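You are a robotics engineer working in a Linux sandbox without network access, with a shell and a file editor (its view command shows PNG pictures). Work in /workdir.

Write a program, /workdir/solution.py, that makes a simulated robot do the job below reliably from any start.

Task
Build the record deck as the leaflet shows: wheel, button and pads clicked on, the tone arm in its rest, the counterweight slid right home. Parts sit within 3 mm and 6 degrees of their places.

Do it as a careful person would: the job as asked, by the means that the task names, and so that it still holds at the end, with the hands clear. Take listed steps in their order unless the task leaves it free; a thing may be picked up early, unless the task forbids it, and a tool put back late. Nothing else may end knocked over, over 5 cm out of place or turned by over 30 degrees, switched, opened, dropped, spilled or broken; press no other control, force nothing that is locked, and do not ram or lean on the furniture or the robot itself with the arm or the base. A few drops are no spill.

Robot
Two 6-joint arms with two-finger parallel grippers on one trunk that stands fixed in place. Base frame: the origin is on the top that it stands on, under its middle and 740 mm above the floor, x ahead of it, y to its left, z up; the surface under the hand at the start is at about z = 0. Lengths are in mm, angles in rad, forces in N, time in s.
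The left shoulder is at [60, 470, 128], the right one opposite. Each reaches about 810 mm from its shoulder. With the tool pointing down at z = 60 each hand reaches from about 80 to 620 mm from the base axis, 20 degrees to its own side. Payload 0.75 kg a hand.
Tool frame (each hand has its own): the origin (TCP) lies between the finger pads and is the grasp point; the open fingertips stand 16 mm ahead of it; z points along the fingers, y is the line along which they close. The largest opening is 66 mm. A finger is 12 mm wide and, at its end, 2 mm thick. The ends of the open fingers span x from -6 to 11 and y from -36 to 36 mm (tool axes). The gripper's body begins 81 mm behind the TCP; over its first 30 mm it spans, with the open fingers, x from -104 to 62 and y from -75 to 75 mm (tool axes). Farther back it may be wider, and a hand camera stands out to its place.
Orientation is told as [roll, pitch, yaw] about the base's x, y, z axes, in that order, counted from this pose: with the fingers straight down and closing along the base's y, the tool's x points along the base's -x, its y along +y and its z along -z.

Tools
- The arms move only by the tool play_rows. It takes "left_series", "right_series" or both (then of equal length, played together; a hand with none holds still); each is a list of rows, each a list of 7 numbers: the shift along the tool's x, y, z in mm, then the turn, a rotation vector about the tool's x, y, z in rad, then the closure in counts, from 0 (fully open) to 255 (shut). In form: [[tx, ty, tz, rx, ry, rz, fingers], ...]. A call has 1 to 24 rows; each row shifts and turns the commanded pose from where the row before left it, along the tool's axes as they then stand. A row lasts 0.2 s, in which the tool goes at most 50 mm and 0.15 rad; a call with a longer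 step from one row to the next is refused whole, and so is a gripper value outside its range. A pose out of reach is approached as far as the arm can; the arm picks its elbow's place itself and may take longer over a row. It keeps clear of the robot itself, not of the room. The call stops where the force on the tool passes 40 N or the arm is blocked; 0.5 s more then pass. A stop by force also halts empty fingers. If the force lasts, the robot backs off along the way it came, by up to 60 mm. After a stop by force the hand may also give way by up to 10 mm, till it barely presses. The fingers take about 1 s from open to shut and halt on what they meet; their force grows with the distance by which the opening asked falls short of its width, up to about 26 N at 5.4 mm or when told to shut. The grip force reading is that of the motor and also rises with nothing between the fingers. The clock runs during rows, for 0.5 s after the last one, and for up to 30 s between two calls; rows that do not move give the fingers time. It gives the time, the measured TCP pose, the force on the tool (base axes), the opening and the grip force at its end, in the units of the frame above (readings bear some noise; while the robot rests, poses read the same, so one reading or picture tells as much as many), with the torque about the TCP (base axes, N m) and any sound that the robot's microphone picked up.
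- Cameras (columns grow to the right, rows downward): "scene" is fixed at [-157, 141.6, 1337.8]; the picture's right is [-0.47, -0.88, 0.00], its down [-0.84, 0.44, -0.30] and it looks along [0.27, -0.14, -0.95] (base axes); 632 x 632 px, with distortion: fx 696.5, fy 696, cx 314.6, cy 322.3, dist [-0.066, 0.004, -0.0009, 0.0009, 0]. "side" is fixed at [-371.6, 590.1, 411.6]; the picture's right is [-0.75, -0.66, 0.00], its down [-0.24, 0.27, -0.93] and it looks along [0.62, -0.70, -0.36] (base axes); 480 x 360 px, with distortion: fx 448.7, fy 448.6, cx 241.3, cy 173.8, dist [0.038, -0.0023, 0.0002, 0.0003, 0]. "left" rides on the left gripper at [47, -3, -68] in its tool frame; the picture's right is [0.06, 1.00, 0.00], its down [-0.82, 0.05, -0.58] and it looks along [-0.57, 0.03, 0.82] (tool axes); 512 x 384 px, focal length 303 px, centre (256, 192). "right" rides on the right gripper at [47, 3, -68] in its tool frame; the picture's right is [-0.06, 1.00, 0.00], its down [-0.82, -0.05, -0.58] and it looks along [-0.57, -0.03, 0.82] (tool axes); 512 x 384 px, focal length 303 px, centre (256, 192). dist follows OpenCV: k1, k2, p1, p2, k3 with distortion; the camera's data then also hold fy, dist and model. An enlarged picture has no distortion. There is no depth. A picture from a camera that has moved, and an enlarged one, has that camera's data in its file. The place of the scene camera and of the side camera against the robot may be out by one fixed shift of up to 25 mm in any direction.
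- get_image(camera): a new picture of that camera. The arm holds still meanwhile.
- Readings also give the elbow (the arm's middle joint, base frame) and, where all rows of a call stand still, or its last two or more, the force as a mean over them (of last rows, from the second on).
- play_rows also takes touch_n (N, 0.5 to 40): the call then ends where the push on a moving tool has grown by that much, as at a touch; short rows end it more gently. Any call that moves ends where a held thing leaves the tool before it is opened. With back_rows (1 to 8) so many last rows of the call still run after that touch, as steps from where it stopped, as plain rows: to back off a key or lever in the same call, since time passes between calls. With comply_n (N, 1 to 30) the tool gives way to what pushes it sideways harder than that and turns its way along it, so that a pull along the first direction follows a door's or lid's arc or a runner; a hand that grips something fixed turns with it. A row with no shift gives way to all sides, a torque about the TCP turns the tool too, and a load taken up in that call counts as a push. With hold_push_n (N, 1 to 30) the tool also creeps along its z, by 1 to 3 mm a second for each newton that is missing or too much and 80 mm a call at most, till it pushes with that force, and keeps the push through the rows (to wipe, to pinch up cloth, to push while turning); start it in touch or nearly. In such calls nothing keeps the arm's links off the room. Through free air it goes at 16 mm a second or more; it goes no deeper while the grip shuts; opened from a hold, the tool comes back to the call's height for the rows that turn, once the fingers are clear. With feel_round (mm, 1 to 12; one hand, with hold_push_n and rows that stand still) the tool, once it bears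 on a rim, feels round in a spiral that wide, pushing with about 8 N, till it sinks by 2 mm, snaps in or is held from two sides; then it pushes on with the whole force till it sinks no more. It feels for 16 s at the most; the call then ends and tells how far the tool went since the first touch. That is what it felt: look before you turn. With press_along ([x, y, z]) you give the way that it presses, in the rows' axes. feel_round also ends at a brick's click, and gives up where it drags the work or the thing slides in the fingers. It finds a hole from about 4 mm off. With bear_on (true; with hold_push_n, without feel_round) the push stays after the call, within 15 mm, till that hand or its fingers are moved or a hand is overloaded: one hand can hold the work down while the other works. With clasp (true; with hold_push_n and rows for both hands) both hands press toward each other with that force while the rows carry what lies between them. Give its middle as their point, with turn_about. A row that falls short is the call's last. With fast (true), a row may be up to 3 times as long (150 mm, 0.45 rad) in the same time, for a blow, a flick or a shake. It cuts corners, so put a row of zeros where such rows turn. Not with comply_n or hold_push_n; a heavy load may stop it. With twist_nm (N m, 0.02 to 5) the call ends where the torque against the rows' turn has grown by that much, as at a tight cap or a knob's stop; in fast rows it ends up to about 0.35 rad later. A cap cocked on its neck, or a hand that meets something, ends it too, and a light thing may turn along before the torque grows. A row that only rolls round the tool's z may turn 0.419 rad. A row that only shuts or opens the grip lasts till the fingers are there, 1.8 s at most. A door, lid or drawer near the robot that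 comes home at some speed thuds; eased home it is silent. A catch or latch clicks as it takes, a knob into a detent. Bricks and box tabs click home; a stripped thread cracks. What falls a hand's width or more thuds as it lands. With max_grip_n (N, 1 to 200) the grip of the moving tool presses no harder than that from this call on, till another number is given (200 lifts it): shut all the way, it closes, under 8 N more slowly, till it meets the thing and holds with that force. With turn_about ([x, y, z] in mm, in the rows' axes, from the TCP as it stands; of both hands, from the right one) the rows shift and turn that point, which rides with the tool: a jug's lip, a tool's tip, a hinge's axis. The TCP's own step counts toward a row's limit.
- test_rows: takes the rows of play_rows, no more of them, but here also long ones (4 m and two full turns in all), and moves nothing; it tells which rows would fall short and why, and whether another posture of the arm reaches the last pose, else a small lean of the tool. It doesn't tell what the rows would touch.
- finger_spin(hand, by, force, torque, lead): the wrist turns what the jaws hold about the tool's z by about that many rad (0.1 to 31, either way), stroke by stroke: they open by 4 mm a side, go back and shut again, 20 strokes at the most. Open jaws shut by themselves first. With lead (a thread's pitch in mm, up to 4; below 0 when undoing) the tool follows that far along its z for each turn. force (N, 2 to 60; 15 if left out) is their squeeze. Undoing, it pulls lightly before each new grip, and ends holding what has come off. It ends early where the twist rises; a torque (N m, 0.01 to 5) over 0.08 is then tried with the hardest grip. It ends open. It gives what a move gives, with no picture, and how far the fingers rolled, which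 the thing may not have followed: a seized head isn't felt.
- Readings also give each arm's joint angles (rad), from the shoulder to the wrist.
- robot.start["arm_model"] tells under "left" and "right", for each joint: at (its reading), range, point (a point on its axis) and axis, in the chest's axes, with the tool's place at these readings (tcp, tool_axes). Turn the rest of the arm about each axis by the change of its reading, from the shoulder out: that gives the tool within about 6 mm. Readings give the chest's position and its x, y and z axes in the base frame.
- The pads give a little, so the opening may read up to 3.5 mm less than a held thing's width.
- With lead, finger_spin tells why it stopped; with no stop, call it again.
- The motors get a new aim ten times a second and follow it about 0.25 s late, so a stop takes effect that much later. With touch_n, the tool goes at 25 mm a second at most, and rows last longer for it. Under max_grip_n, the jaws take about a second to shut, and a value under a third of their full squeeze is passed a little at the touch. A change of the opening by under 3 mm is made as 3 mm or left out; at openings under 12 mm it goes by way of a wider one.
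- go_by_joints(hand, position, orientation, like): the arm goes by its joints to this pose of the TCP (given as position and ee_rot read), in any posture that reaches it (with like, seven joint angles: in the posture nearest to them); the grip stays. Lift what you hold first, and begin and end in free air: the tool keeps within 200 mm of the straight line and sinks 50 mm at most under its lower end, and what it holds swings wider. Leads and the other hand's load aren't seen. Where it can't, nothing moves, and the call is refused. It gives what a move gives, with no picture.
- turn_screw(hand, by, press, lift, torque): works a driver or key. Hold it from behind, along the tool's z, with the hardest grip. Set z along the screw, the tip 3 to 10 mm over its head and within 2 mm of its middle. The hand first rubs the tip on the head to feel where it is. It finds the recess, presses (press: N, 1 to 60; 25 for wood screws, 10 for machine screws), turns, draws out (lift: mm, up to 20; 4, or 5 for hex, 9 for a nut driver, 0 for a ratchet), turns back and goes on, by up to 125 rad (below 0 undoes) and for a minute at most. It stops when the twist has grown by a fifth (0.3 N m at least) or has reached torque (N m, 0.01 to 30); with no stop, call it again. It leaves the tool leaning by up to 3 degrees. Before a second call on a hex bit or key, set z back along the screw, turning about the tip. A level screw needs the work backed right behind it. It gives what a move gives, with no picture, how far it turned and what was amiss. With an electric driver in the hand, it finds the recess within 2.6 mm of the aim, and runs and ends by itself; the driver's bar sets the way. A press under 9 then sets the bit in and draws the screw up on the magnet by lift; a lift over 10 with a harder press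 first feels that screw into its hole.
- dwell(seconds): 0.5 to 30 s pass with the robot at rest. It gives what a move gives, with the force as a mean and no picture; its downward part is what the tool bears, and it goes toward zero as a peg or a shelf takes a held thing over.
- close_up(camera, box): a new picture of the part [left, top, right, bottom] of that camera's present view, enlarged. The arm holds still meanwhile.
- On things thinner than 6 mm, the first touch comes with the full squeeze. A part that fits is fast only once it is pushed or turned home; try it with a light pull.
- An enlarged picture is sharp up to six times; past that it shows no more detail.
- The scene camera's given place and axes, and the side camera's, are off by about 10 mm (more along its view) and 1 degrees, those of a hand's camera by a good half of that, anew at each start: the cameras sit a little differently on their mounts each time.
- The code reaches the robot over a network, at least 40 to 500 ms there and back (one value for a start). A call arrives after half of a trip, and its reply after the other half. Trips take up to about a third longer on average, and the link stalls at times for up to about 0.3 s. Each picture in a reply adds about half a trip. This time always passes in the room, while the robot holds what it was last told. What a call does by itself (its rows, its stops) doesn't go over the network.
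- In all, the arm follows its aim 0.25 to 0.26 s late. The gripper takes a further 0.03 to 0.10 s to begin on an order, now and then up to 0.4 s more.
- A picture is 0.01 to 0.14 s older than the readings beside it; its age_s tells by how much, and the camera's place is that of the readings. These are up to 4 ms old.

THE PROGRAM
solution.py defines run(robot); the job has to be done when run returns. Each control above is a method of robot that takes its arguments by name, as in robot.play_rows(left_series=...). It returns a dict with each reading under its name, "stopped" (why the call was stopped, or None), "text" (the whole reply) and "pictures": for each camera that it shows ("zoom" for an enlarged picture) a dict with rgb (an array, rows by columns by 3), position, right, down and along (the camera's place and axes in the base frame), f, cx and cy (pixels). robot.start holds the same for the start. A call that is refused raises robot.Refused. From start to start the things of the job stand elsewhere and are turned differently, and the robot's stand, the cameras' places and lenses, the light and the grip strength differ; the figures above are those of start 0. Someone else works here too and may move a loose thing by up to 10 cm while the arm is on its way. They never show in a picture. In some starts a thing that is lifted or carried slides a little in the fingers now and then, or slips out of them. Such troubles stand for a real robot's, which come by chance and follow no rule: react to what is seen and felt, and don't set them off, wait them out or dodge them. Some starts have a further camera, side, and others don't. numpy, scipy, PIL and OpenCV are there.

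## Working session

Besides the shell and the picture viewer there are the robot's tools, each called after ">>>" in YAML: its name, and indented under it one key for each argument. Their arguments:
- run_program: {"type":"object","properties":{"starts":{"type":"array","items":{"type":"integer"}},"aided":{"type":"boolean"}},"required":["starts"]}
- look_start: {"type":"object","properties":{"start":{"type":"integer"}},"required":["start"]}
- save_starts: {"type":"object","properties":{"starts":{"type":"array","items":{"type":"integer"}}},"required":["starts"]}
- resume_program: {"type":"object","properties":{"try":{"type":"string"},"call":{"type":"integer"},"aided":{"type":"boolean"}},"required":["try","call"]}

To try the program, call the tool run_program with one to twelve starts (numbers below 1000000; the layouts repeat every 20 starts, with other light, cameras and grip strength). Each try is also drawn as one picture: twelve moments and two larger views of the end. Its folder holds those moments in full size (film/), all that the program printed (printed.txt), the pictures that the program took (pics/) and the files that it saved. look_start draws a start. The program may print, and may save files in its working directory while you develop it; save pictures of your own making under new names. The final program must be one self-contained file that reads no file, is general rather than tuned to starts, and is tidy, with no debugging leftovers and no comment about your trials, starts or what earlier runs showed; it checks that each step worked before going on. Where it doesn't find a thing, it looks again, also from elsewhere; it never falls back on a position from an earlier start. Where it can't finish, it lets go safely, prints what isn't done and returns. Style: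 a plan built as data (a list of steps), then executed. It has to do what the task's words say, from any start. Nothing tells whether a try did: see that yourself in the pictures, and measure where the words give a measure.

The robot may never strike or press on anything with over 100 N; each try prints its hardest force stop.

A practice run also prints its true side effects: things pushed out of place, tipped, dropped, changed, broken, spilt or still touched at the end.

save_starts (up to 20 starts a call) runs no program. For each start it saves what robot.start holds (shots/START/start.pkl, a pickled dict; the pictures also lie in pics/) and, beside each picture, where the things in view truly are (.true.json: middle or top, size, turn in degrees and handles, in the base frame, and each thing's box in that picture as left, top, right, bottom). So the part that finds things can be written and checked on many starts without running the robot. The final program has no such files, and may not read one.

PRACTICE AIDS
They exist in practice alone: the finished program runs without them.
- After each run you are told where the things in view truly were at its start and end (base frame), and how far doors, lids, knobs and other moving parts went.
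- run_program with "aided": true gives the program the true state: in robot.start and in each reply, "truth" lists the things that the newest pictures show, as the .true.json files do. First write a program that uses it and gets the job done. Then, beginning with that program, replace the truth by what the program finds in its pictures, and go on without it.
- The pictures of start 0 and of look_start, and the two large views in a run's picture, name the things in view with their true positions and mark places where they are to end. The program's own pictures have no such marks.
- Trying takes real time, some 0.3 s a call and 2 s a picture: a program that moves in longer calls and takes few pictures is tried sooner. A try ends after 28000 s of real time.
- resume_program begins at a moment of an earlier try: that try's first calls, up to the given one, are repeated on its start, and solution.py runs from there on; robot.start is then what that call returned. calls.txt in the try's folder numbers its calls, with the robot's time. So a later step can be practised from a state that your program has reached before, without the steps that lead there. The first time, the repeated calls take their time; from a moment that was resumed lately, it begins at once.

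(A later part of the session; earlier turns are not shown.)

View /workdir/shots/0/pics/000_scene.png

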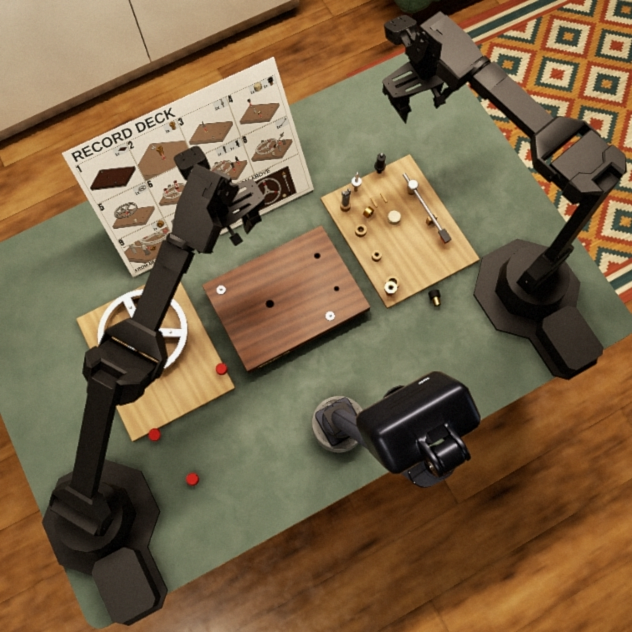

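```bash
cd /workdir; mkdir -p tmp; cat > tmp/mont.py <<'E'
import sys, cv2, numpy as np
def mont(files, cols, out, scale=1.0):
    ims=[cv2.imread(f) if isinstance(f,str) else f for f in files]
    h=max(i.shape[0] for i in ims); w=max(i.shape[1] for i in ims)
    rows=(len(ims)+cols-1)//cols
    M=np.zeros((rows*h,cols*w,3),np.uint8)
    for k,i in enumerate(ims):
        M[k//cols*h:k//cols*h+i.shape[0],k%cols*w:k%cols*w+i.shape[1]]=i
    if scale!=1: M=cv2.resize(M,None,fx=scale,fy=scale,interpolation=cv2.INTER_AREA if scale<1 else cv2.INTER_CUBIC)
    cv2.imwrite(out,M)
if __name__=='__main__':
    mont(sys.argv[4:],int(sys.argv[2]),sys.argv[1],float(sys.argv[3]))
E
python3 tmp/mont.py tmp/m1.png 3 1 shots/{1,2,3,4,5,6}/pics/000_scene.png
python3 - <<'E'
import json
for s in range(20):
    t=json.load(open(f'shots/{s}/pics/000_scene.true.json'))['things']
    print('---',s)
    for x in t: print('  ',x['name'],x['centre'],x['size'],x['yaw'],x['tilt'],x['foot_top_z'], {k:v for k,v in x.items() if k not in('name','centre','size','yaw','tilt','foot_top_z','box')} or '')
E
```

```text
--- 0
   brass bearing [186.0, -220.0, 24.0] [24.0, 23.0, 31.0] -107.0 0 [8.0, 39.0] 
   platter spindle [419.0, -274.0, 45.0] [20.0, 20.0, 73.0] -104.0 0 [8.0, 81.0] 
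   spoked platter [340.0, 250.0, 31.0] [176.0, 176.0, 21.0] -90.0 0 [20.0, 41.0] 
   arm pillar [434.0, -340.0, 44.0] [24.0, 24.0, 72.0] 39.0 0 [8.0, 80.0] 
   arm rest [395.0, -235.0, 44.0] [17.0, 16.0, 72.0] -90.0 0 [8.0, 80.0] 
   silver tone arm [306.0, -375.0, 30.0] [22.0, 176.0, 23.0] -90.0 0 [19.0, 42.0] 
   counterweight [357.0, -269.0, 19.0] [22.0, 12.0, 22.0] 109.0 0 [8.0, 30.0] 
   drive wheel [131.0, -294.0, 12.0] [23.0, 23.0, 30.0] 165.0 90 [0.0, 23.0] 
   cream start button [322.0, -310.0, 17.0] [26.0, 26.0, 17.0] -84.0 0 [8.0, 25.0] 
   red record pad [151.0, 316.0, 10.0] [22.0, 22.0, 12.0] 73.0 28 [-2.0, 22.0] 
   red record pad [42.0, 289.0, 6.0] [22.0, 22.0, 12.0] -117.0 0 [0.0, 12.0] 
   red record pad [204.0, 147.0, 14.0] [22.0, 22.0, 12.0] -2.0 0 [8.0, 20.0] 
   record deck plinth [270.0, -30.0, 26.0] [270.0, 200.0, 52.0] -90.0 0 [0.0, 52.0] 
   leaflet [562.0, 11.0, 133.0] [420.0, 193.0, 265.0] -90.0 0 [0.0, 265.0] 
   parts board [300.0, -310.0, 17.0] [220.0, 280.0, 34.0] -90.0 0 [0.0, 34.0] 
   parts board [300.0, 250.0, 14.0] [220.0, 280.0, 28.0] -90.0 0 [0.0, 28.0] 
--- 1
   brass bearing [237.0, -134.0, 10.0] [24.0, 23.0, 31.0] -9.0 81 [-4.0, 24.0] 
   platter spindle [485.0, -256.0, 45.0] [20.0, 20.0, 73.0] -99.0 0 [8.0, 81.0] 
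   spoked platter [373.0, 285.0, 31.0] [176.0, 176.0, 21.0] -91.0 0 [20.0, 41.0] 
   arm pillar [365.0, -436.0, 11.0] [24.0, 24.0, 72.0] -2.0 95 [-9.0, 31.0] 
   arm rest [445.0, -185.0, 44.0] [17.0, 16.0, 72.0] -90.0 0 [8.0, 80.0] 
   silver tone arm [356.0, -325.0, 30.0] [22.0, 176.0, 23.0] -90.0 0 [19.0, 42.0] 
   counterweight [443.0, -226.0, 19.0] [22.0, 12.0, 22.0] -156.0 0 [8.0, 30.0] 
   drive wheel [246.0, -287.0, 19.0] [23.0, 23.0, 30.0] 21.0 90 [6.0, 33.0] 
   cream start button [379.0, -238.0, 17.0] [26.0, 26.0, 17.0] -37.0 0 [8.0, 25.0] 
   red record pad [220.0, 388.0, 14.0] [22.0, 22.0, 12.0] -75.0 0 [8.0, 20.0] 
   red record pad [133.0, 252.0, 6.0] [22.0, 22.0, 12.0] -108.0 0 [0.0, 12.0] 
   red record pad [227.0, 228.0, 14.0] [22.0, 22.0, 12.0] -91.0 0 [8.0, 20.0] 
   record deck plinth [320.0, 20.0, 26.0] [270.0, 200.0, 52.0] -90.0 0 [0.0, 52.0] 
   parts board [350.0, -260.0, 17.0] [220.0, 280.0, 34.0] -90.0 0 [0.0, 34.0] 
   leaflet [603.0, 78.0, 133.0] [420.0, 193.0, 265.0] -89.0 0 [0.0, 265.0] 
   parts board [333.0, 286.0, 14.0] [220.0, 280.0, 28.0] -91.0 0 [0.0, 28.0] 
--- 2
   brass bearing [200.0, -160.0, 16.0] [24.0, 23.0, 31.0] 125.0 0 [0.0, 31.0] 
   platter spindle [291.0, -144.0, 37.0] [20.0, 20.0, 73.0] -46.0 0 [0.0, 73.0] 
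   spoked platter [374.0, 287.0, 31.0] [176.0, 176.0, 21.0] -91.0 0 [20.0, 41.0] 
   arm pillar [474.0, -246.0, 44.0] [24.0, 24.0, 72.0] -102.0 0 [8.0, 80.0] 
   arm rest [445.0, -185.0, 44.0] [17.0, 16.0, 72.0] -90.0 0 [8.0, 80.0] 
   silver tone arm [356.0, -325.0, 30.0] [22.0, 176.0, 23.0] -90.0 0 [19.0, 42.0] 
   counterweight [409.0, -290.0, 19.0] [22.0, 12.0, 22.0] 155.0 0 [8.0, 30.0] 
   drive wheel [237.0, -214.0, 20.0] [23.0, 23.0, 30.0] -32.0 90 [8.0, 31.0] 
   cream start button [385.0, -237.0, 17.0] [26.0, 26.0, 17.0] 107.0 0 [8.0, 25.0] 
   red record pad [236.0, 385.0, 14.0] [22.0, 22.0, 12.0] 117.0 0 [8.0, 20.0] 
   red record pad [204.0, 303.0, 14.0] [22.0, 22.0, 12.0] 114.0 0 [8.0, 20.0] 
   red record pad [208.0, 229.0, 14.0] [22.0, 22.0, 12.0] -114.0 0 [8.0, 20.0] 
   record deck plinth [320.0, 20.0, 26.0] [270.0, 200.0, 52.0] -90.0 0 [0.0, 52.0] 
   parts board [350.0, -260.0, 17.0] [220.0, 280.0, 34.0] -90.0 0 [0.0, 34.0] 
   leaflet [610.0, 20.0, 133.0] [420.0, 193.0, 265.0] -90.0 0 [0.0, 265.0] 
   parts board [334.0, 288.0, 14.0] [220.0, 280.0, 28.0] -91.0 0 [0.0, 28.0] 
--- 3
   brass bearing [161.0, -234.0, 24.0] [24.0, 23.0, 31.0] -69.0 0 [8.0, 39.0] 
   platter spindle [417.0, -277.0, 45.0] [20.0, 20.0, 73.0] -101.0 0 [8.0, 81.0] 
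   spoked platter [340.0, 250.0, 31.0] [176.0, 176.0, 21.0] -90.0 0 [20.0, 41.0] 
   arm pillar [321.0, -177.0, 36.0] [24.0, 24.0, 72.0] -49.0 34 [-3.0, 75.0] 
   arm rest [395.0, -235.0, 44.0] [17.0, 16.0, 72.0] -90.0 0 [8.0, 80.0] 
   silver tone arm [306.0, -375.0, 30.0] [22.0, 176.0, 23.0] -90.0 0 [19.0, 42.0] 
   counterweight [345.0, -258.0, 19.0] [22.0, 12.0, 22.0] 86.0 0 [8.0, 30.0] 
   drive wheel [151.0, -297.0, 14.0] [23.0, 23.0, 30.0] -169.0 99 [-1.0, 28.0] 
   cream start button [297.0, -258.0, 17.0] [26.0, 26.0, 17.0] -128.0 0 [8.0, 25.0] 
   red record pad [221.0, 353.0, 14.0] [22.0, 22.0, 12.0] -105.0 0 [8.0, 20.0] 
   red record pad [200.0, 215.0, 14.0] [22.0, 22.0, 12.0] -141.0 0 [8.0, 20.0] 
   red record pad [164.0, 162.0, 14.0] [22.0, 22.0, 12.0] -161.0 0 [8.0, 20.0] 
   record deck plinth [270.0, -30.0, 26.0] [270.0, 200.0, 52.0] -90.0 0 [0.0, 52.0] 
   leaflet [560.0, -30.0, 133.0] [420.0, 193.0, 265.0] -90.0 0 [0.0, 265.0] 
   parts board [300.0, -310.0, 17.0] [220.0, 280.0, 34.0] -90.0 0 [0.0, 34.0] 
   parts board [300.0, 250.0, 14.0] [220.0, 280.0, 28.0] -90.0 0 [0.0, 28.0] 
--- 4
   brass bearing [164.0, -190.0, 10.0] [24.0, 23.0, 31.0] -170.0 81 [-8.0, 29.0] 
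   platter spindle [370.0, -458.0, 10.0] [20.0, 20.0, 73.0] -180.0 92 [-5.0, 25.0] 
   spoked platter [339.0, 282.0, 31.0] [176.0, 176.0, 21.0] -86.0 0 [20.0, 41.0] 
   arm pillar [295.0, -210.0, 44.0] [24.0, 24.0, 72.0] -137.0 0 [8.0, 80.0] 
   arm rest [387.0, -235.0, 44.0] [17.0, 16.0, 72.0] -86.0 0 [8.0, 80.0] 
   silver tone arm [308.0, -381.0, 30.0] [22.0, 176.0, 23.0] -86.0 0 [19.0, 42.0] 
   counterweight [454.0, -287.0, 6.0] [22.0, 12.0, 22.0] -77.0 90 [0.0, 12.0] 
   drive wheel [197.0, -282.0, 19.0] [23.0, 23.0, 30.0] -2.0 90 [6.0, 33.0] 
   cream start button [327.0, -316.0, 17.0] [26.0, 26.0, 17.0] -74.0 0 [8.0, 25.0] 
   red record pad [159.0, 337.0, 14.0] [22.0, 22.0, 12.0] 180.0 0 [8.0, 20.0] 
   red record pad [184.0, 254.0, 14.0] [22.0, 22.0, 12.0] -75.0 0 [8.0, 20.0] 
   red record pad [205.0, 183.0, 14.0] [22.0, 22.0, 12.0] -174.0 0 [8.0, 20.0] 
   record deck plinth [270.0, -30.0, 26.0] [270.0, 200.0, 52.0] -90.0 0 [0.0, 52.0] 
   leaflet [566.0, -75.0, 133.0] [420.0, 193.0, 265.0] -89.0 0 [0.0, 265.0] 
   parts board [299.0, 278.0, 14.0] [220.0, 280.0, 28.0] -86.0 0 [0.0, 28.0] 
   parts board [298.0, -317.0, 17.0] [220.0, 280.0, 34.0] -86.0 0 [0.0, 34.0] 
--- 5
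   brass bearing [227.0, -166.0, 24.0] [24.0, 23.0, 31.0] 53.0 0 [8.0, 39.0] 
   platter spindle [458.0, -82.0, 10.0] [20.0, 20.0, 73.0] -179.0 90 [-4.0, 24.0] 
   spoked platter [384.0, 316.0, 31.0] [176.0, 176.0, 21.0] -91.0 0 [20.0, 41.0] 
   arm pillar [313.0, -372.0, 44.0] [24.0, 24.0, 72.0] -136.0 0 [8.0, 80.0] 
   arm rest [443.0, -192.0, 44.0] [17.0, 16.0, 72.0] -91.0 0 [8.0, 80.0] 
   silver tone arm [351.0, -330.0, 30.0] [22.0, 176.0, 23.0] -91.0 0 [19.0, 42.0] 
   counterweight [505.0, -269.0, 6.0] [22.0, 12.0, 22.0] 100.0 90 [0.0, 12.0] 
   drive wheel [211.0, -265.0, 20.0] [23.0, 23.0, 30.0] 60.0 90 [8.0, 31.0] 
   cream start button [377.0, -216.0, 17.0] [26.0, 26.0, 17.0] -134.0 0 [8.0, 25.0] 
   red record pad [255.0, 411.0, 14.0] [22.0, 22.0, 12.0] -76.0 0 [8.0, 20.0] 
   red record pad [210.0, 288.0, 14.0] [22.0, 22.0, 12.0] -5.0 0 [8.0, 20.0] 
   red record pad [201.0, 187.0, 6.0] [22.0, 22.0, 12.0] 2.0 0 [0.0, 12.0] 
   record deck plinth [320.0, 20.0, 26.0] [270.0, 200.0, 52.0] -90.0 0 [0.0, 52.0] 
   leaflet [608.0, 28.0, 133.0] [420.0, 193.0, 265.0] -89.0 0 [0.0, 265.0] 
   parts board [346.0, -265.0, 17.0] [220.0, 280.0, 34.0] -91.0 0 [0.0, 34.0] 
   parts board [344.0, 317.0, 14.0] [220.0, 280.0, 28.0] -91.0 0 [0.0, 28.0] 
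--- 6
   brass bearing [222.0, -188.0, 24.0] [24.0, 23.0, 31.0] -113.0 0 [8.0, 39.0] 
   platter spindle [453.0, -374.0, 37.0] [20.0, 20.0, 73.0] 174.0 0 [0.0, 73.0] 
   spoked platter [382.0, 319.0, 31.0] [176.0, 176.0, 21.0] -86.0 0 [20.0, 41.0] 
   arm pillar [452.0, -230.0, 44.0] [24.0, 24.0, 72.0] -30.0 0 [8.0, 80.0] 
   arm rest [445.0, -185.0, 44.0] [17.0, 16.0, 72.0] -90.0 0 [8.0, 80.0] 
   silver tone arm [356.0, -325.0, 30.0] [22.0, 176.0, 23.0] -90.0 0 [19.0, 42.0] 
   counterweight [431.0, -291.0, 19.0] [22.0, 12.0, 22.0] 21.0 0 [8.0, 30.0] 
   drive wheel [156.0, -276.0, 12.0] [23.0, 23.0, 30.0] -157.0 90 [0.0, 23.0] 
   cream start button [325.0, -205.0, 17.0] [26.0, 26.0, 17.0] 148.0 0 [8.0, 25.0] 
   red record pad [229.0, 387.0, 14.0] [22.0, 22.0, 12.0] -21.0 0 [8.0, 20.0] 
   red record pad [139.0, 296.0, 6.0] [22.0, 22.0, 12.0] 151.0 0 [0.0, 12.0] 
   red record pad [201.0, 225.0, 11.0] [22.0, 22.0, 12.0] -111.0 33 [-2.0, 24.0] 
   record deck plinth [320.0, 20.0, 26.0] [270.0, 200.0, 52.0] -90.0 0 [0.0, 52.0] 
   parts board [350.0, -260.0, 17.0] [220.0, 280.0, 34.0] -90.0 0 [0.0, 34.0] 
   leaflet [613.0, 9.0, 133.0] [420.0, 193.0, 265.0] -89.0 0 [0.0, 265.0] 
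   parts board [342.0, 316.0, 14.0] [220.0, 280.0, 28.0] -86.0 0 [0.0, 28.0] 
--- 7
   brass bearing [210.0, -190.0, 24.0] [24.0, 23.0, 31.0] 162.0 0 [8.0, 39.0] 
   platter spindle [350.0, -172.0, 45.0] [20.0, 20.0, 73.0] -159.0 0 [8.0, 81.0] 
   spoked platter [389.0, 292.0, 31.0] [176.0, 176.0, 21.0] -90.0 0 [20.0, 41.0] 
   arm pillar [367.0, -237.0, 44.0] [24.0, 24.0, 72.0] -165.0 0 [8.0, 80.0] 
   arm rest [437.0, -193.0, 44.0] [17.0, 16.0, 72.0] -89.0 0 [8.0, 80.0] 
   silver tone arm [350.0, -334.0, 30.0] [22.0, 176.0, 23.0] -89.0 0 [19.0, 42.0] 
   counterweight [460.0, -285.0, 19.0] [22.0, 12.0, 22.0] -172.0 0 [8.0, 30.0] 
   drive wheel [187.0, -232.0, 12.0] [23.0, 23.0, 30.0] 76.0 90 [0.0, 23.0] 
   cream start button [331.0, -292.0, 17.0] [26.0, 26.0, 17.0] 70.0 0 [8.0, 25.0] 
   red record pad [233.0, 376.0, 14.0] [22.0, 22.0, 12.0] -148.0 0 [8.0, 20.0] 
   red record pad [90.0, 287.0, 6.0] [22.0, 22.0, 12.0] -62.0 0 [0.0, 12.0] 
   red record pad [212.0, 233.0, 14.0] [22.0, 22.0, 12.0] -114.0 0 [8.0, 20.0] 
   record deck plinth [320.0, 20.0, 26.0] [270.0, 200.0, 52.0] -90.0 0 [0.0, 52.0] 
   parts board [349.0, 292.0, 14.0] [220.0, 280.0, 28.0] -90.0 0 [0.0, 28.0] 
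   leaflet [610.0, 32.0, 133.0] [420.0, 193.0, 265.0] -90.0 0 [0.0, 265.0] 
   parts board [343.0, -269.0, 17.0] [220.0, 280.0, 34.0] -89.0 0 [0.0, 34.0] 
--- 8
   brass bearing [165.0, -240.0, 24.0] [24.0, 23.0, 31.0] 57.0 0 [8.0, 39.0] 
   platter spindle [295.0, -175.0, 31.0] [20.0, 20.0, 73.0] 104.0 38 [-5.0, 67.0] 
   spoked platter [340.0, 250.0, 31.0] [176.0, 176.0, 21.0] -90.0 0 [20.0, 41.0] 
   arm pillar [508.0, -316.0, 11.0] [24.0, 24.0, 72.0] 98.0 95 [-6.0, 28.0] 
   arm rest [395.0, -235.0, 44.0] [17.0, 16.0, 72.0] -90.0 0 [8.0, 80.0] 
   silver tone arm [306.0, -375.0, 30.0] [22.0, 176.0, 23.0] -90.0 0 [19.0, 42.0] 
   counterweight [375.0, -305.0, 19.0] [22.0, 12.0, 22.0] -90.0 0 [8.0, 30.0] 
   drive wheel [163.0, -310.0, 20.0] [23.0, 23.0, 30.0] -81.0 90 [8.0, 31.0] 
   cream start button [283.0, -276.0, 17.0] [26.0, 26.0, 17.0] 47.0 0 [8.0, 25.0] 
   red record pad [223.0, 299.0, 14.0] [22.0, 22.0, 12.0] -69.0 0 [8.0, 20.0] 
   red record pad [121.0, 243.0, 6.0] [22.0, 22.0, 12.0] 159.0 0 [0.0, 12.0] 
   red record pad [180.0, 151.0, 14.0] [22.0, 22.0, 12.0] 32.0 0 [8.0, 20.0] 
   record deck plinth [270.0, -30.0, 26.0] [270.0, 200.0, 52.0] -90.0 0 [0.0, 52.0] 
   leaflet [558.0, -4.0, 133.0] [420.0, 193.0, 265.0] -91.0 0 [0.0, 265.0] 
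   parts board [300.0, 250.0, 14.0] [220.0, 280.0, 28.0] -90.0 0 [0.0, 28.0] 
   parts board [300.0, -310.0, 17.0] [220.0, 280.0, 34.0] -90.0 0 [0.0, 34.0] 
--- 9
   brass bearing [211.0, -224.0, 24.0] [24.0, 23.0, 31.0] -15.0 0 [8.0, 39.0] 
   platter spindle [499.0, -347.0, 37.0] [20.0, 20.0, 73.0] -111.0 0 [0.0, 73.0] 
   spoked platter [378.0, 263.0, 31.0] [176.0, 176.0, 21.0] -89.0 0 [20.0, 41.0] 
   arm pillar [433.0, -427.0, 36.0] [24.0, 24.0, 72.0] -22.0 0 [0.0, 72.0] 
   arm rest [437.0, -221.0, 44.0] [17.0, 16.0, 72.0] -89.0 0 [8.0, 80.0] 
   silver tone arm [351.0, -363.0, 30.0] [22.0, 176.0, 23.0] -89.0 0 [19.0, 42.0] 
   counterweight [427.0, -267.0, 20.0] [22.0, 12.0, 22.0] -113.0 11 [7.0, 33.0] 
   drive wheel [217.0, -265.0, 20.0] [23.0, 23.0, 30.0] -81.0 90 [8.0, 31.0] 
   cream start button [360.0, -278.0, 17.0] [26.0, 26.0, 17.0] -77.0 0 [8.0, 25.0] 
   red record pad [205.0, 341.0, 14.0] [22.0, 22.0, 12.0] 78.0 0 [8.0, 20.0] 
   red record pad [167.0, 185.0, 6.0] [22.0, 22.0, 12.0] -101.0 0 [0.0, 12.0] 
   red record pad [229.0, 141.0, 10.0] [22.0, 22.0, 12.0] 164.0 28 [-2.0, 22.0] 
   parts board [344.0, -298.0, 17.0] [220.0, 280.0, 34.0] -89.0 0 [0.0, 34.0] 
   parts board [338.0, 262.0, 14.0] [220.0, 280.0, 28.0] -89.0 0 [0.0, 28.0] 
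   record deck plinth [320.0, -30.0, 26.0] [270.0, 200.0, 52.0] -90.0 0 [0.0, 52.0] 
   leaflet [609.0, -17.0, 133.0] [420.0, 193.0, 265.0] -89.0 0 [0.0, 265.0] 
--- 10
   brass bearing [246.0, -191.0, 24.0] [24.0, 23.0, 31.0] -92.0 0 [8.0, 39.0] 
   platter spindle [440.0, -140.0, 37.0] [20.0, 20.0, 73.0] -84.0 0 [0.0, 73.0] 
   spoked platter [389.0, 293.0, 31.0] [176.0, 176.0, 21.0] -86.0 0 [20.0, 41.0] 
   arm pillar [388.0, -184.0, 44.0] [24.0, 24.0, 72.0] 179.0 0 [8.0, 80.0] 
   arm rest [441.0, -198.0, 44.0] [17.0, 16.0, 72.0] -92.0 0 [8.0, 80.0] 
   silver tone arm [347.0, -335.0, 30.0] [22.0, 176.0, 23.0] -92.0 0 [19.0, 42.0] 
   counterweight [422.0, -232.0, 19.0] [22.0, 12.0, 22.0] 20.0 0 [8.0, 30.0] 
   drive wheel [158.0, -212.0, 12.0] [23.0, 23.0, 30.0] -41.0 90 [0.0, 23.0] 
   cream start button [336.0, -293.0, 17.0] [26.0, 26.0, 17.0] 23.0 0 [8.0, 25.0] 
   red record pad [259.0, 387.0, 14.0] [22.0, 22.0, 12.0] -172.0 0 [8.0, 20.0] 
   red record pad [242.0, 314.0, 14.0] [22.0, 22.0, 12.0] -107.0 0 [8.0, 20.0] 
   red record pad [250.0, 190.0, 14.0] [22.0, 22.0, 12.0] -135.0 0 [8.0, 20.0] 
   record deck plinth [320.0, 20.0, 26.0] [270.0, 200.0, 52.0] -90.0 0 [0.0, 52.0] 
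   parts board [349.0, 290.0, 14.0] [220.0, 280.0, 28.0] -86.0 0 [0.0, 28.0] 
   parts board [343.0, -269.0, 17.0] [220.0, 280.0, 34.0] -92.0 0 [0.0, 34.0] 
   leaflet [610.0, 20.0, 133.0] [420.0, 193.0, 265.0] -90.0 0 [0.0, 265.0] 
--- 11
   brass bearing [200.0, -235.0, 24.0] [24.0, 23.0, 31.0] -90.0 0 [8.0, 39.0] 
   platter spindle [278.0, -239.0, 45.0] [20.0, 20.0, 73.0] -123.0 0 [8.0, 81.0] 
   spoked platter [345.0, 247.0, 31.0] [176.0, 176.0, 21.0] -90.0 0 [20.0, 41.0] 
   arm pillar [382.0, -181.0, 11.0] [24.0, 24.0, 72.0] -81.0 95 [-9.0, 31.0] 
   arm rest [395.0, -235.0, 44.0] [17.0, 16.0, 72.0] -90.0 0 [8.0, 80.0] 
   silver tone arm [306.0, -375.0, 30.0] [22.0, 176.0, 23.0] -90.0 0 [19.0, 42.0] 
   counterweight [398.0, -301.0, 19.0] [22.0, 12.0, 22.0] 3.0 0 [8.0, 30.0] 
   drive wheel [155.0, -255.0, 14.0] [23.0, 23.0, 30.0] -173.0 101 [0.0, 28.0] 
   cream start button [339.0, -310.0, 17.0] [26.0, 26.0, 17.0] -98.0 0 [8.0, 25.0] 
   red record pad [159.0, 309.0, 11.0] [22.0, 22.0, 12.0] -66.0 38 [-3.0, 25.0] 
   red record pad [168.0, 254.0, 14.0] [22.0, 22.0, 12.0] -177.0 0 [8.0, 20.0] 
   red record pad [172.0, 156.0, 14.0] [22.0, 22.0, 12.0] -32.0 0 [8.0, 20.0] 
   record deck plinth [270.0, -30.0, 26.0] [270.0, 200.0, 52.0] -90.0 0 [0.0, 52.0] 
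   parts board [300.0, -310.0, 17.0] [220.0, 280.0, 34.0] -90.0 0 [0.0, 34.0] 
   leaflet [563.0, -31.0, 133.0] [420.0, 193.0, 265.0] -90.0 0 [0.0, 265.0] 
   parts board [305.0, 247.0, 14.0] [220.0, 280.0, 28.0] -90.0 0 [0.0, 28.0] 
--- 12
   brass bearing [193.0, -188.0, 14.0] [24.0, 23.0, 31.0] 173.0 98 [-2.0, 30.0] 
   platter spindle [334.0, -315.0, 45.0] [20.0, 20.0, 73.0] 116.0 0 [8.0, 81.0] 
   spoked platter [332.0, 256.0, 31.0] [176.0, 176.0, 21.0] -84.0 0 [20.0, 41.0] 
   arm pillar [304.0, -224.0, 44.0] [24.0, 24.0, 72.0] -9.0 0 [8.0, 80.0] 
   arm rest [399.0, -229.0, 44.0] [17.0, 16.0, 72.0] -89.0 0 [8.0, 80.0] 
   silver tone arm [313.0, -371.0, 30.0] [22.0, 176.0, 23.0] -89.0 0 [19.0, 42.0] 
   counterweight [405.0, -266.0, 19.0] [22.0, 12.0, 22.0] -21.0 0 [8.0, 30.0] 
   drive wheel [180.0, -356.0, 19.0] [23.0, 23.0, 30.0] -9.0 90 [6.0, 33.0] 
   cream start button [278.0, -273.0, 17.0] [26.0, 26.0, 17.0] -171.0 0 [8.0, 25.0] 
   red record pad [152.0, 333.0, 14.0] [22.0, 22.0, 12.0] 146.0 0 [8.0, 20.0] 
   red record pad [209.0, 265.0, 14.0] [22.0, 22.0, 12.0] -67.0 0 [8.0, 20.0] 
   red record pad [193.0, 146.0, 14.0] [22.0, 22.0, 12.0] -106.0 0 [8.0, 20.0] 
   parts board [305.0, -306.0, 17.0] [220.0, 280.0, 34.0] -89.0 0 [0.0, 34.0] 
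   record deck plinth [270.0, -30.0, 26.0] [270.0, 200.0, 52.0] -90.0 0 [0.0, 52.0] 
   leaflet [560.0, -30.0, 133.0] [420.0, 193.0, 265.0] -90.0 0 [0.0, 265.0] 
   parts board [292.0, 252.0, 14.0] [220.0, 280.0, 28.0] -84.0 0 [0.0, 28.0] 
--- 13
   brass bearing [208.0, -161.0, 24.0] [24.0, 23.0, 31.0] -78.0 0 [8.0, 39.0] 
   platter spindle [418.0, -245.0, 45.0] [20.0, 20.0, 73.0] 21.0 0 [8.0, 81.0] 
   spoked platter [340.0, 300.0, 31.0] [176.0, 176.0, 21.0] -90.0 0 [20.0, 41.0] 
   arm pillar [328.0, -165.0, 44.0] [24.0, 24.0, 72.0] -56.0 0 [8.0, 80.0] 
   arm rest [402.0, -200.0, 44.0] [17.0, 16.0, 72.0] -92.0 0 [8.0, 80.0] 
   silver tone arm [309.0, -337.0, 30.0] [22.0, 176.0, 23.0] -92.0 0 [19.0, 42.0] 
   counterweight [341.0, -263.0, 19.0] [22.0, 12.0, 22.0] 139.0 0 [8.0, 30.0] 
   drive wheel [138.0, -209.0, 12.0] [23.0, 23.0, 30.0] -30.0 90 [0.0, 23.0] 
   cream start button [285.0, -266.0, 17.0] [26.0, 26.0, 17.0] -92.0 0 [8.0, 25.0] 
   red record pad [222.0, 314.0, 14.0] [22.0, 22.0, 12.0] 32.0 0 [8.0, 20.0] 
   red record pad [165.0, 298.0, 14.0] [22.0, 22.0, 12.0] 93.0 0 [8.0, 20.0] 
   red record pad [164.0, 229.0, 14.0] [22.0, 22.0, 12.0] -27.0 0 [8.0, 20.0] 
   record deck plinth [270.0, 20.0, 26.0] [270.0, 200.0, 52.0] -90.0 0 [0.0, 52.0] 
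   parts board [305.0, -272.0, 17.0] [220.0, 280.0, 34.0] -92.0 0 [0.0, 34.0] 
   leaflet [564.0, 29.0, 133.0] [420.0, 193.0, 265.0] -90.0 0 [0.0, 265.0] 
   parts board [300.0, 300.0, 14.0] [220.0, 280.0, 28.0] -90.0 0 [0.0, 28.0] 
--- 14
   brass bearing [251.0, -184.0, 24.0] [24.0, 23.0, 31.0] -94.0 0 [8.0, 39.0] 
   platter spindle [329.0, -197.0, 45.0] [20.0, 20.0, 73.0] -54.0 0 [8.0, 81.0] 
   spoked platter [390.0, 300.0, 31.0] [176.0, 176.0, 21.0] -90.0 0 [20.0, 41.0] 
   arm pillar [483.0, -183.0, 44.0] [24.0, 24.0, 72.0] 179.0 0 [8.0, 80.0] 
   arm rest [445.0, -199.0, 44.0] [17.0, 16.0, 72.0] -94.0 0 [8.0, 80.0] 
   silver tone arm [346.0, -332.0, 30.0] [22.0, 176.0, 23.0] -94.0 0 [19.0, 42.0] 
   counterweight [445.0, -282.0, 19.0] [22.0, 12.0, 22.0] -161.0 0 [8.0, 30.0] 
   drive wheel [261.0, -284.0, 20.0] [23.0, 23.0, 30.0] -57.0 90 [8.0, 31.0] 
   cream start button [374.0, -245.0, 17.0] [26.0, 26.0, 17.0] 172.0 0 [8.0, 25.0] 
   red record pad [271.0, 332.0, 14.0] [22.0, 22.0, 12.0] -22.0 0 [8.0, 20.0] 
   red record pad [184.0, 233.0, 6.0] [22.0, 22.0, 12.0] -154.0 0 [0.0, 12.0] 
   red record pad [231.0, 208.0, 14.0] [22.0, 22.0, 12.0] 88.0 0 [8.0, 20.0] 
   record deck plinth [320.0, 20.0, 26.0] [270.0, 200.0, 52.0] -90.0 0 [0.0, 52.0] 
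   parts board [345.0, -266.0, 17.0] [220.0, 280.0, 34.0] -94.0 0 [0.0, 34.0] 
   leaflet [610.0, 20.0, 133.0] [420.0, 193.0, 265.0] -90.0 0 [0.0, 265.0] 
   parts board [350.0, 300.0, 14.0] [220.0, 280.0, 28.0] -90.0 0 [0.0, 28.0] 
--- 15
   brass bearing [200.0, -235.0, 24.0] [24.0, 23.0, 31.0] -90.0 0 [8.0, 39.0] 
   platter spindle [305.0, -227.0, 45.0] [20.0, 20.0, 73.0] -175.0 0 [8.0, 81.0] 
   spoked platter [340.0, 250.0, 31.0] [176.0, 176.0, 21.0] -90.0 0 [20.0, 41.0] 
   arm pillar [365.0, -177.0, 36.0] [24.0, 24.0, 72.0] 29.0 33 [-3.0, 75.0] 
   arm rest [395.0, -235.0, 44.0] [17.0, 16.0, 72.0] -90.0 0 [8.0, 80.0] 
   silver tone arm [306.0, -375.0, 30.0] [22.0, 176.0, 23.0] -90.0 0 [19.0, 42.0] 
   counterweight [412.0, -324.0, 19.0] [22.0, 12.0, 22.0] 15.0 0 [8.0, 30.0] 
   drive wheel [222.0, -335.0, 20.0] [23.0, 23.0, 30.0] 14.0 90 [6.0, 33.0] 
   cream start button [340.0, -267.0, 17.0] [26.0, 26.0, 17.0] 79.0 0 [8.0, 25.0] 
   red record pad [194.0, 327.0, 14.0] [22.0, 22.0, 12.0] -111.0 0 [8.0, 20.0] 
   red record pad [123.0, 256.0, 6.0] [22.0, 22.0, 12.0] -37.0 0 [0.0, 12.0] 
   red record pad [166.0, 131.0, 10.0] [22.0, 22.0, 12.0] 103.0 26 [-1.0, 21.0] 
   record deck plinth [270.0, -30.0, 26.0] [270.0, 200.0, 52.0] -90.0 0 [0.0, 52.0] 
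   leaflet [560.0, -34.0, 133.0] [420.0, 193.0, 265.0] -92.0 0 [0.0, 265.0] 
   parts board [300.0, -310.0, 17.0] [220.0, 280.0, 34.0] -90.0 0 [0.0, 34.0] 
   parts board [300.0, 250.0, 14.0] [220.0, 280.0, 28.0] -90.0 0 [0.0, 28.0] 
--- 16
   brass bearing [152.0, -193.0, 16.0] [24.0, 23.0, 31.0] -176.0 0 [0.0, 31.0] 
   platter spindle [293.0, -206.0, 45.0] [20.0, 20.0, 73.0] -179.0 0 [8.0, 81.0] 
   spoked platter [330.0, 239.0, 31.0] [176.0, 176.0, 21.0] -91.0 0 [20.0, 41.0] 
   arm pillar [429.0, -377.0, 44.0] [24.0, 24.0, 72.0] -159.0 0 [8.0, 80.0] 
   arm rest [395.0, -235.0, 44.0] [17.0, 16.0, 72.0] -90.0 0 [8.0, 80.0] 
   silver tone arm [306.0, -375.0, 30.0] [22.0, 176.0, 23.0] -90.0 0 [19.0, 42.0] 
   counterweight [343.0, -291.0, 19.0] [22.0, 12.0, 22.0] 103.0 0 [8.0, 30.0] 
   drive wheel [123.0, -346.0, 12.0] [23.0, 23.0, 30.0] -26.0 90 [0.0, 23.0] 
   cream start button [273.0, -282.0, 17.0] [26.0, 26.0, 17.0] 6.0 0 [8.0, 25.0] 
   red record pad [180.0, 330.0, 14.0] [22.0, 22.0, 12.0] 83.0 0 [8.0, 20.0] 
   red record pad [99.0, 246.0, 6.0] [22.0, 22.0, 12.0] 170.0 0 [0.0, 12.0] 
   red record pad [184.0, 180.0, 14.0] [22.0, 22.0, 12.0] -91.0 0 [8.0, 20.0] 
   record deck plinth [270.0, -30.0, 26.0] [270.0, 200.0, 52.0] -90.0 0 [0.0, 52.0] 
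   leaflet [558.0, -42.0, 133.0] [420.0, 193.0, 265.0] -90.0 0 [0.0, 265.0] 
   parts board [300.0, -310.0, 17.0] [220.0, 280.0, 34.0] -90.0 0 [0.0, 34.0] 
   parts board [290.0, 239.0, 14.0] [220.0, 280.0, 28.0] -91.0 0 [0.0, 28.0] 
--- 17
   brass bearing [164.0, -249.0, 24.0] [24.0, 23.0, 31.0] 85.0 0 [8.0, 39.0] 
   platter spindle [416.0, -282.0, 45.0] [20.0, 20.0, 73.0] -144.0 0 [8.0, 81.0] 
   spoked platter [341.0, 237.0, 31.0] [176.0, 176.0, 21.0] -92.0 0 [20.0, 41.0] 
   arm pillar [449.0, -337.0, 36.0] [24.0, 24.0, 72.0] 127.0 0 [0.0, 72.0] 
   arm rest [395.0, -235.0, 44.0] [17.0, 16.0, 72.0] -90.0 0 [8.0, 80.0] 
   silver tone arm [306.0, -375.0, 30.0] [22.0, 176.0, 23.0] -90.0 0 [19.0, 42.0] 
   counterweight [375.0, -305.0, 19.0] [22.0, 12.0, 22.0] -90.0 0 [8.0, 30.0] 
   drive wheel [124.0, -260.0, 12.0] [23.0, 23.0, 30.0] 14.0 90 [0.0, 23.0] 
   cream start button [311.0, -313.0, 17.0] [26.0, 26.0, 17.0] -38.0 0 [8.0, 25.0] 
   red record pad [227.0, 335.0, 14.0] [22.0, 22.0, 12.0] -74.0 0 [8.0, 20.0] 
   red record pad [127.0, 273.0, 6.0] [22.0, 22.0, 12.0] 72.0 0 [0.0, 12.0] 
   red record pad [182.0, 143.0, 14.0] [22.0, 22.0, 12.0] 48.0 0 [8.0, 20.0] 
   record deck plinth [270.0, -30.0, 26.0] [270.0, 200.0, 52.0] -90.0 0 [0.0, 52.0] 
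   leaflet [560.0, -30.0, 133.0] [420.0, 193.0, 265.0] -90.0 0 [0.0, 265.0] 
   parts board [301.0, 238.0, 14.0] [220.0, 280.0, 28.0] -92.0 0 [0.0, 28.0] 
   parts board [300.0, -310.0, 17.0] [220.0, 280.0, 34.0] -90.0 0 [0.0, 34.0] 
--- 18
   brass bearing [97.0, -225.0, 16.0] [24.0, 23.0, 31.0] -65.0 180 [0.0, 31.0] 
   platter spindle [269.0, -418.0, 45.0] [20.0, 20.0, 73.0] -72.0 0 [8.0, 81.0] 
   spoked platter [340.0, 244.0, 31.0] [176.0, 176.0, 21.0] -94.0 0 [20.0, 41.0] 
   arm pillar [283.0, -235.0, 44.0] [24.0, 24.0, 72.0] -171.0 0 [8.0, 80.0] 
   arm rest [391.0, -236.0, 44.0] [17.0, 16.0, 72.0] -89.0 0 [8.0, 80.0] 
   silver tone arm [306.0, -378.0, 30.0] [22.0, 176.0, 23.0] -89.0 0 [19.0, 42.0] 
   counterweight [418.0, -268.0, 20.0] [22.0, 12.0, 22.0] 87.0 0 [8.0, 31.0] 
   drive wheel [167.0, -352.0, 19.0] [23.0, 23.0, 30.0] 167.0 90 [6.0, 33.0] 
   cream start button [328.0, -275.0, 17.0] [26.0, 26.0, 17.0] -163.0 0 [8.0, 25.0] 
   red record pad [204.0, 345.0, 14.0] [22.0, 22.0, 12.0] -154.0 0 [8.0, 20.0] 
   red record pad [15.0, 189.0, 6.0] [22.0, 22.0, 12.0] -19.0 0 [0.0, 12.0] 
   red record pad [191.0, 193.0, 14.0] [22.0, 22.0, 12.0] -94.0 0 [8.0, 20.0] 
   record deck plinth [270.0, -30.0, 26.0] [270.0, 200.0, 52.0] -90.0 0 [0.0, 52.0] 
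   parts board [298.0, -313.0, 17.0] [220.0, 280.0, 34.0] -89.0 0 [0.0, 34.0] 
   leaflet [563.0, -52.0, 133.0] [420.0, 193.0, 265.0] -91.0 0 [0.0, 265.0] 
   parts board [300.0, 247.0, 14.0] [220.0, 280.0, 28.0] -94.0 0 [0.0, 28.0] 
--- 19
   brass bearing [256.0, -133.0, 10.0] [24.0, 23.0, 31.0] 6.0 81 [-8.0, 29.0] 
   platter spindle [536.0, -247.0, 10.0] [20.0, 20.0, 73.0] -80.0 90 [-4.0, 24.0] 
   spoked platter [390.0, 300.0, 31.0] [176.0, 176.0, 21.0] -90.0 0 [20.0, 41.0] 
   arm pillar [387.0, -227.0, 44.0] [24.0, 24.0, 72.0] -14.0 0 [8.0, 80.0] 
   arm rest [445.0, -185.0, 44.0] [17.0, 16.0, 72.0] -90.0 0 [8.0, 80.0] 
   silver tone arm [356.0, -325.0, 30.0] [22.0, 176.0, 23.0] -90.0 0 [19.0, 42.0] 
   counterweight [446.0, -239.0, 19.0] [22.0, 12.0, 22.0] 145.0 0 [8.0, 30.0] 
   drive wheel [253.0, -230.0, 20.0] [23.0, 23.0, 30.0] -92.0 90 [8.0, 31.0] 
   cream start button [330.0, -255.0, 17.0] [26.0, 26.0, 17.0] -90.0 0 [8.0, 25.0] 
   red record pad [263.0, 378.0, 14.0] [22.0, 22.0, 12.0] 92.0 0 [8.0, 20.0] 
   red record pad [168.0, 254.0, 6.0] [22.0, 22.0, 12.0] -97.0 0 [0.0, 12.0] 
   red record pad [245.0, 240.0, 14.0] [22.0, 22.0, 12.0] -90.0 0 [8.0, 20.0] 
   record deck plinth [320.0, 20.0, 26.0] [270.0, 200.0, 52.0] -90.0 0 [0.0, 52.0] 
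   parts board [350.0, -260.0, 17.0] [220.0, 280.0, 34.0] -90.0 0 [0.0, 34.0] 
   parts board [350.0, 300.0, 14.0] [220.0, 280.0, 28.0] -90.0 0 [0.0, 28.0] 
   leaflet [604.0, 24.0, 133.0] [420.0, 193.0, 265.0] -90.0 0 [0.0, 265.0] 
```

View /workdir/tmp/m1.png

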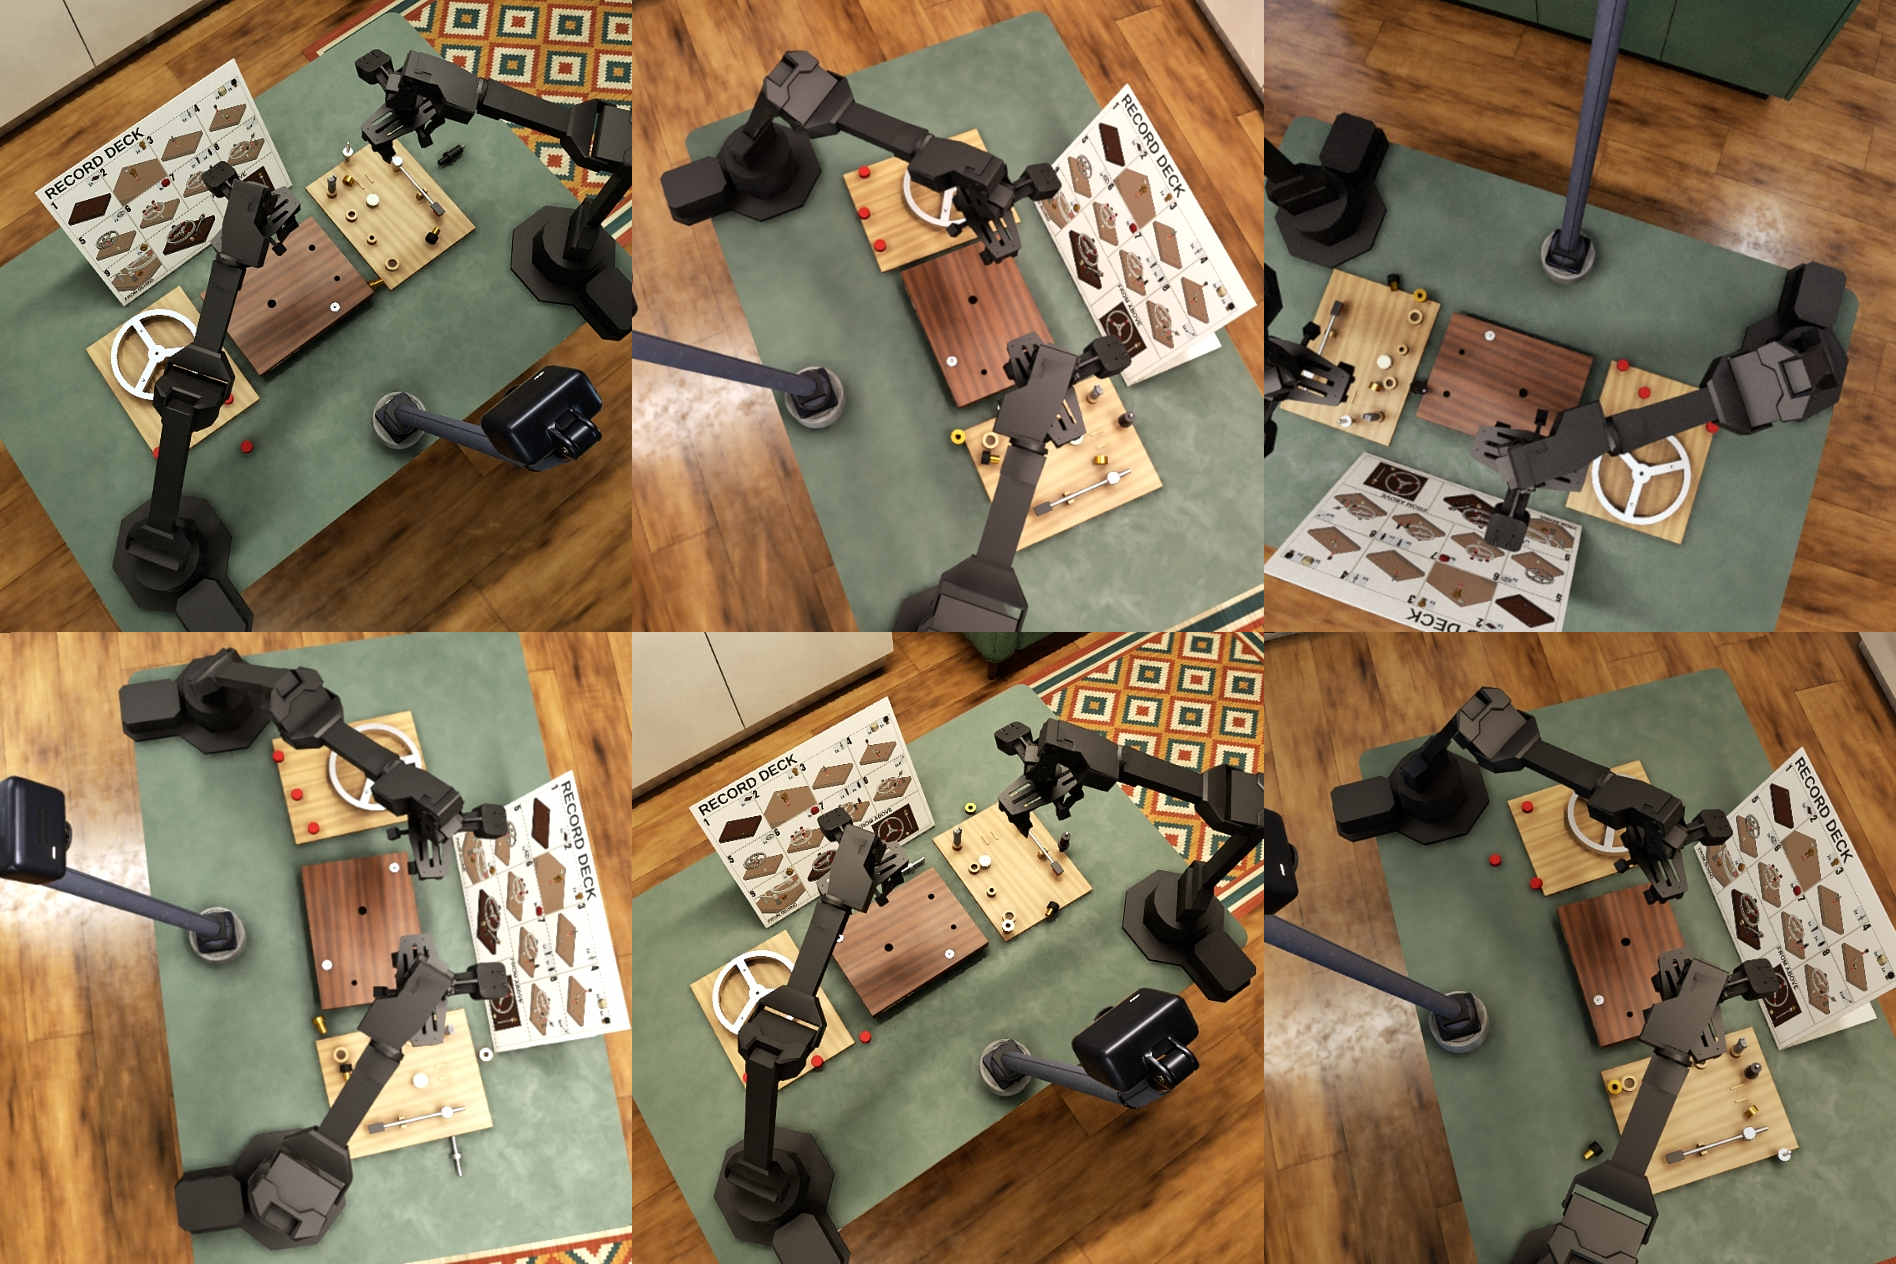

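```bash
cd /workdir; cat > tmp/base.py <<'E'
import numpy as np, cv2, json, pickle, time
from scipy.spatial.transform import Rotation as Rot
R0=np.diag([-1.,1.,-1.])
def rot_of(rpy): return Rot.from_euler('xyz',rpy).as_matrix()@R0
def rpy_of(R): return Rot.from_matrix(R@R0.T).as_euler('xyz')
def save(name,pic):
    cv2.imwrite(name+'.png',pic['rgb'][:,:,::-1])
E
cat tmp/base.py > solution.py; cat >> solution.py <<'E'
def run(robot):
    print([m for m in dir(robot) if not m.startswith('_')])
    print(robot.start.get('truth'))
    r=robot.go_by_joints(hand='left',position=[250,420,300],orientation=[0,0,0])
    print(r['text']); print(r.keys())
    r=robot.get_image(camera='scene')
    print(r['text']); print(r.keys())
    for box in ([55,50,195,190],[175,50,315,190],[55,150,195,290],[175,130,315,270],[320,140,420,240],[380,160,480,260],[340,210,450,320],[200,220,375,395],[70,280,240,450]):
        r=robot.close_up(camera='scene',box=box)
        print({k:(v if k!='rgb' else v.shape) for k,v in r['pictures']['zoom'].items()})
    print(r['text'])
E
```

```text
(no output)
```

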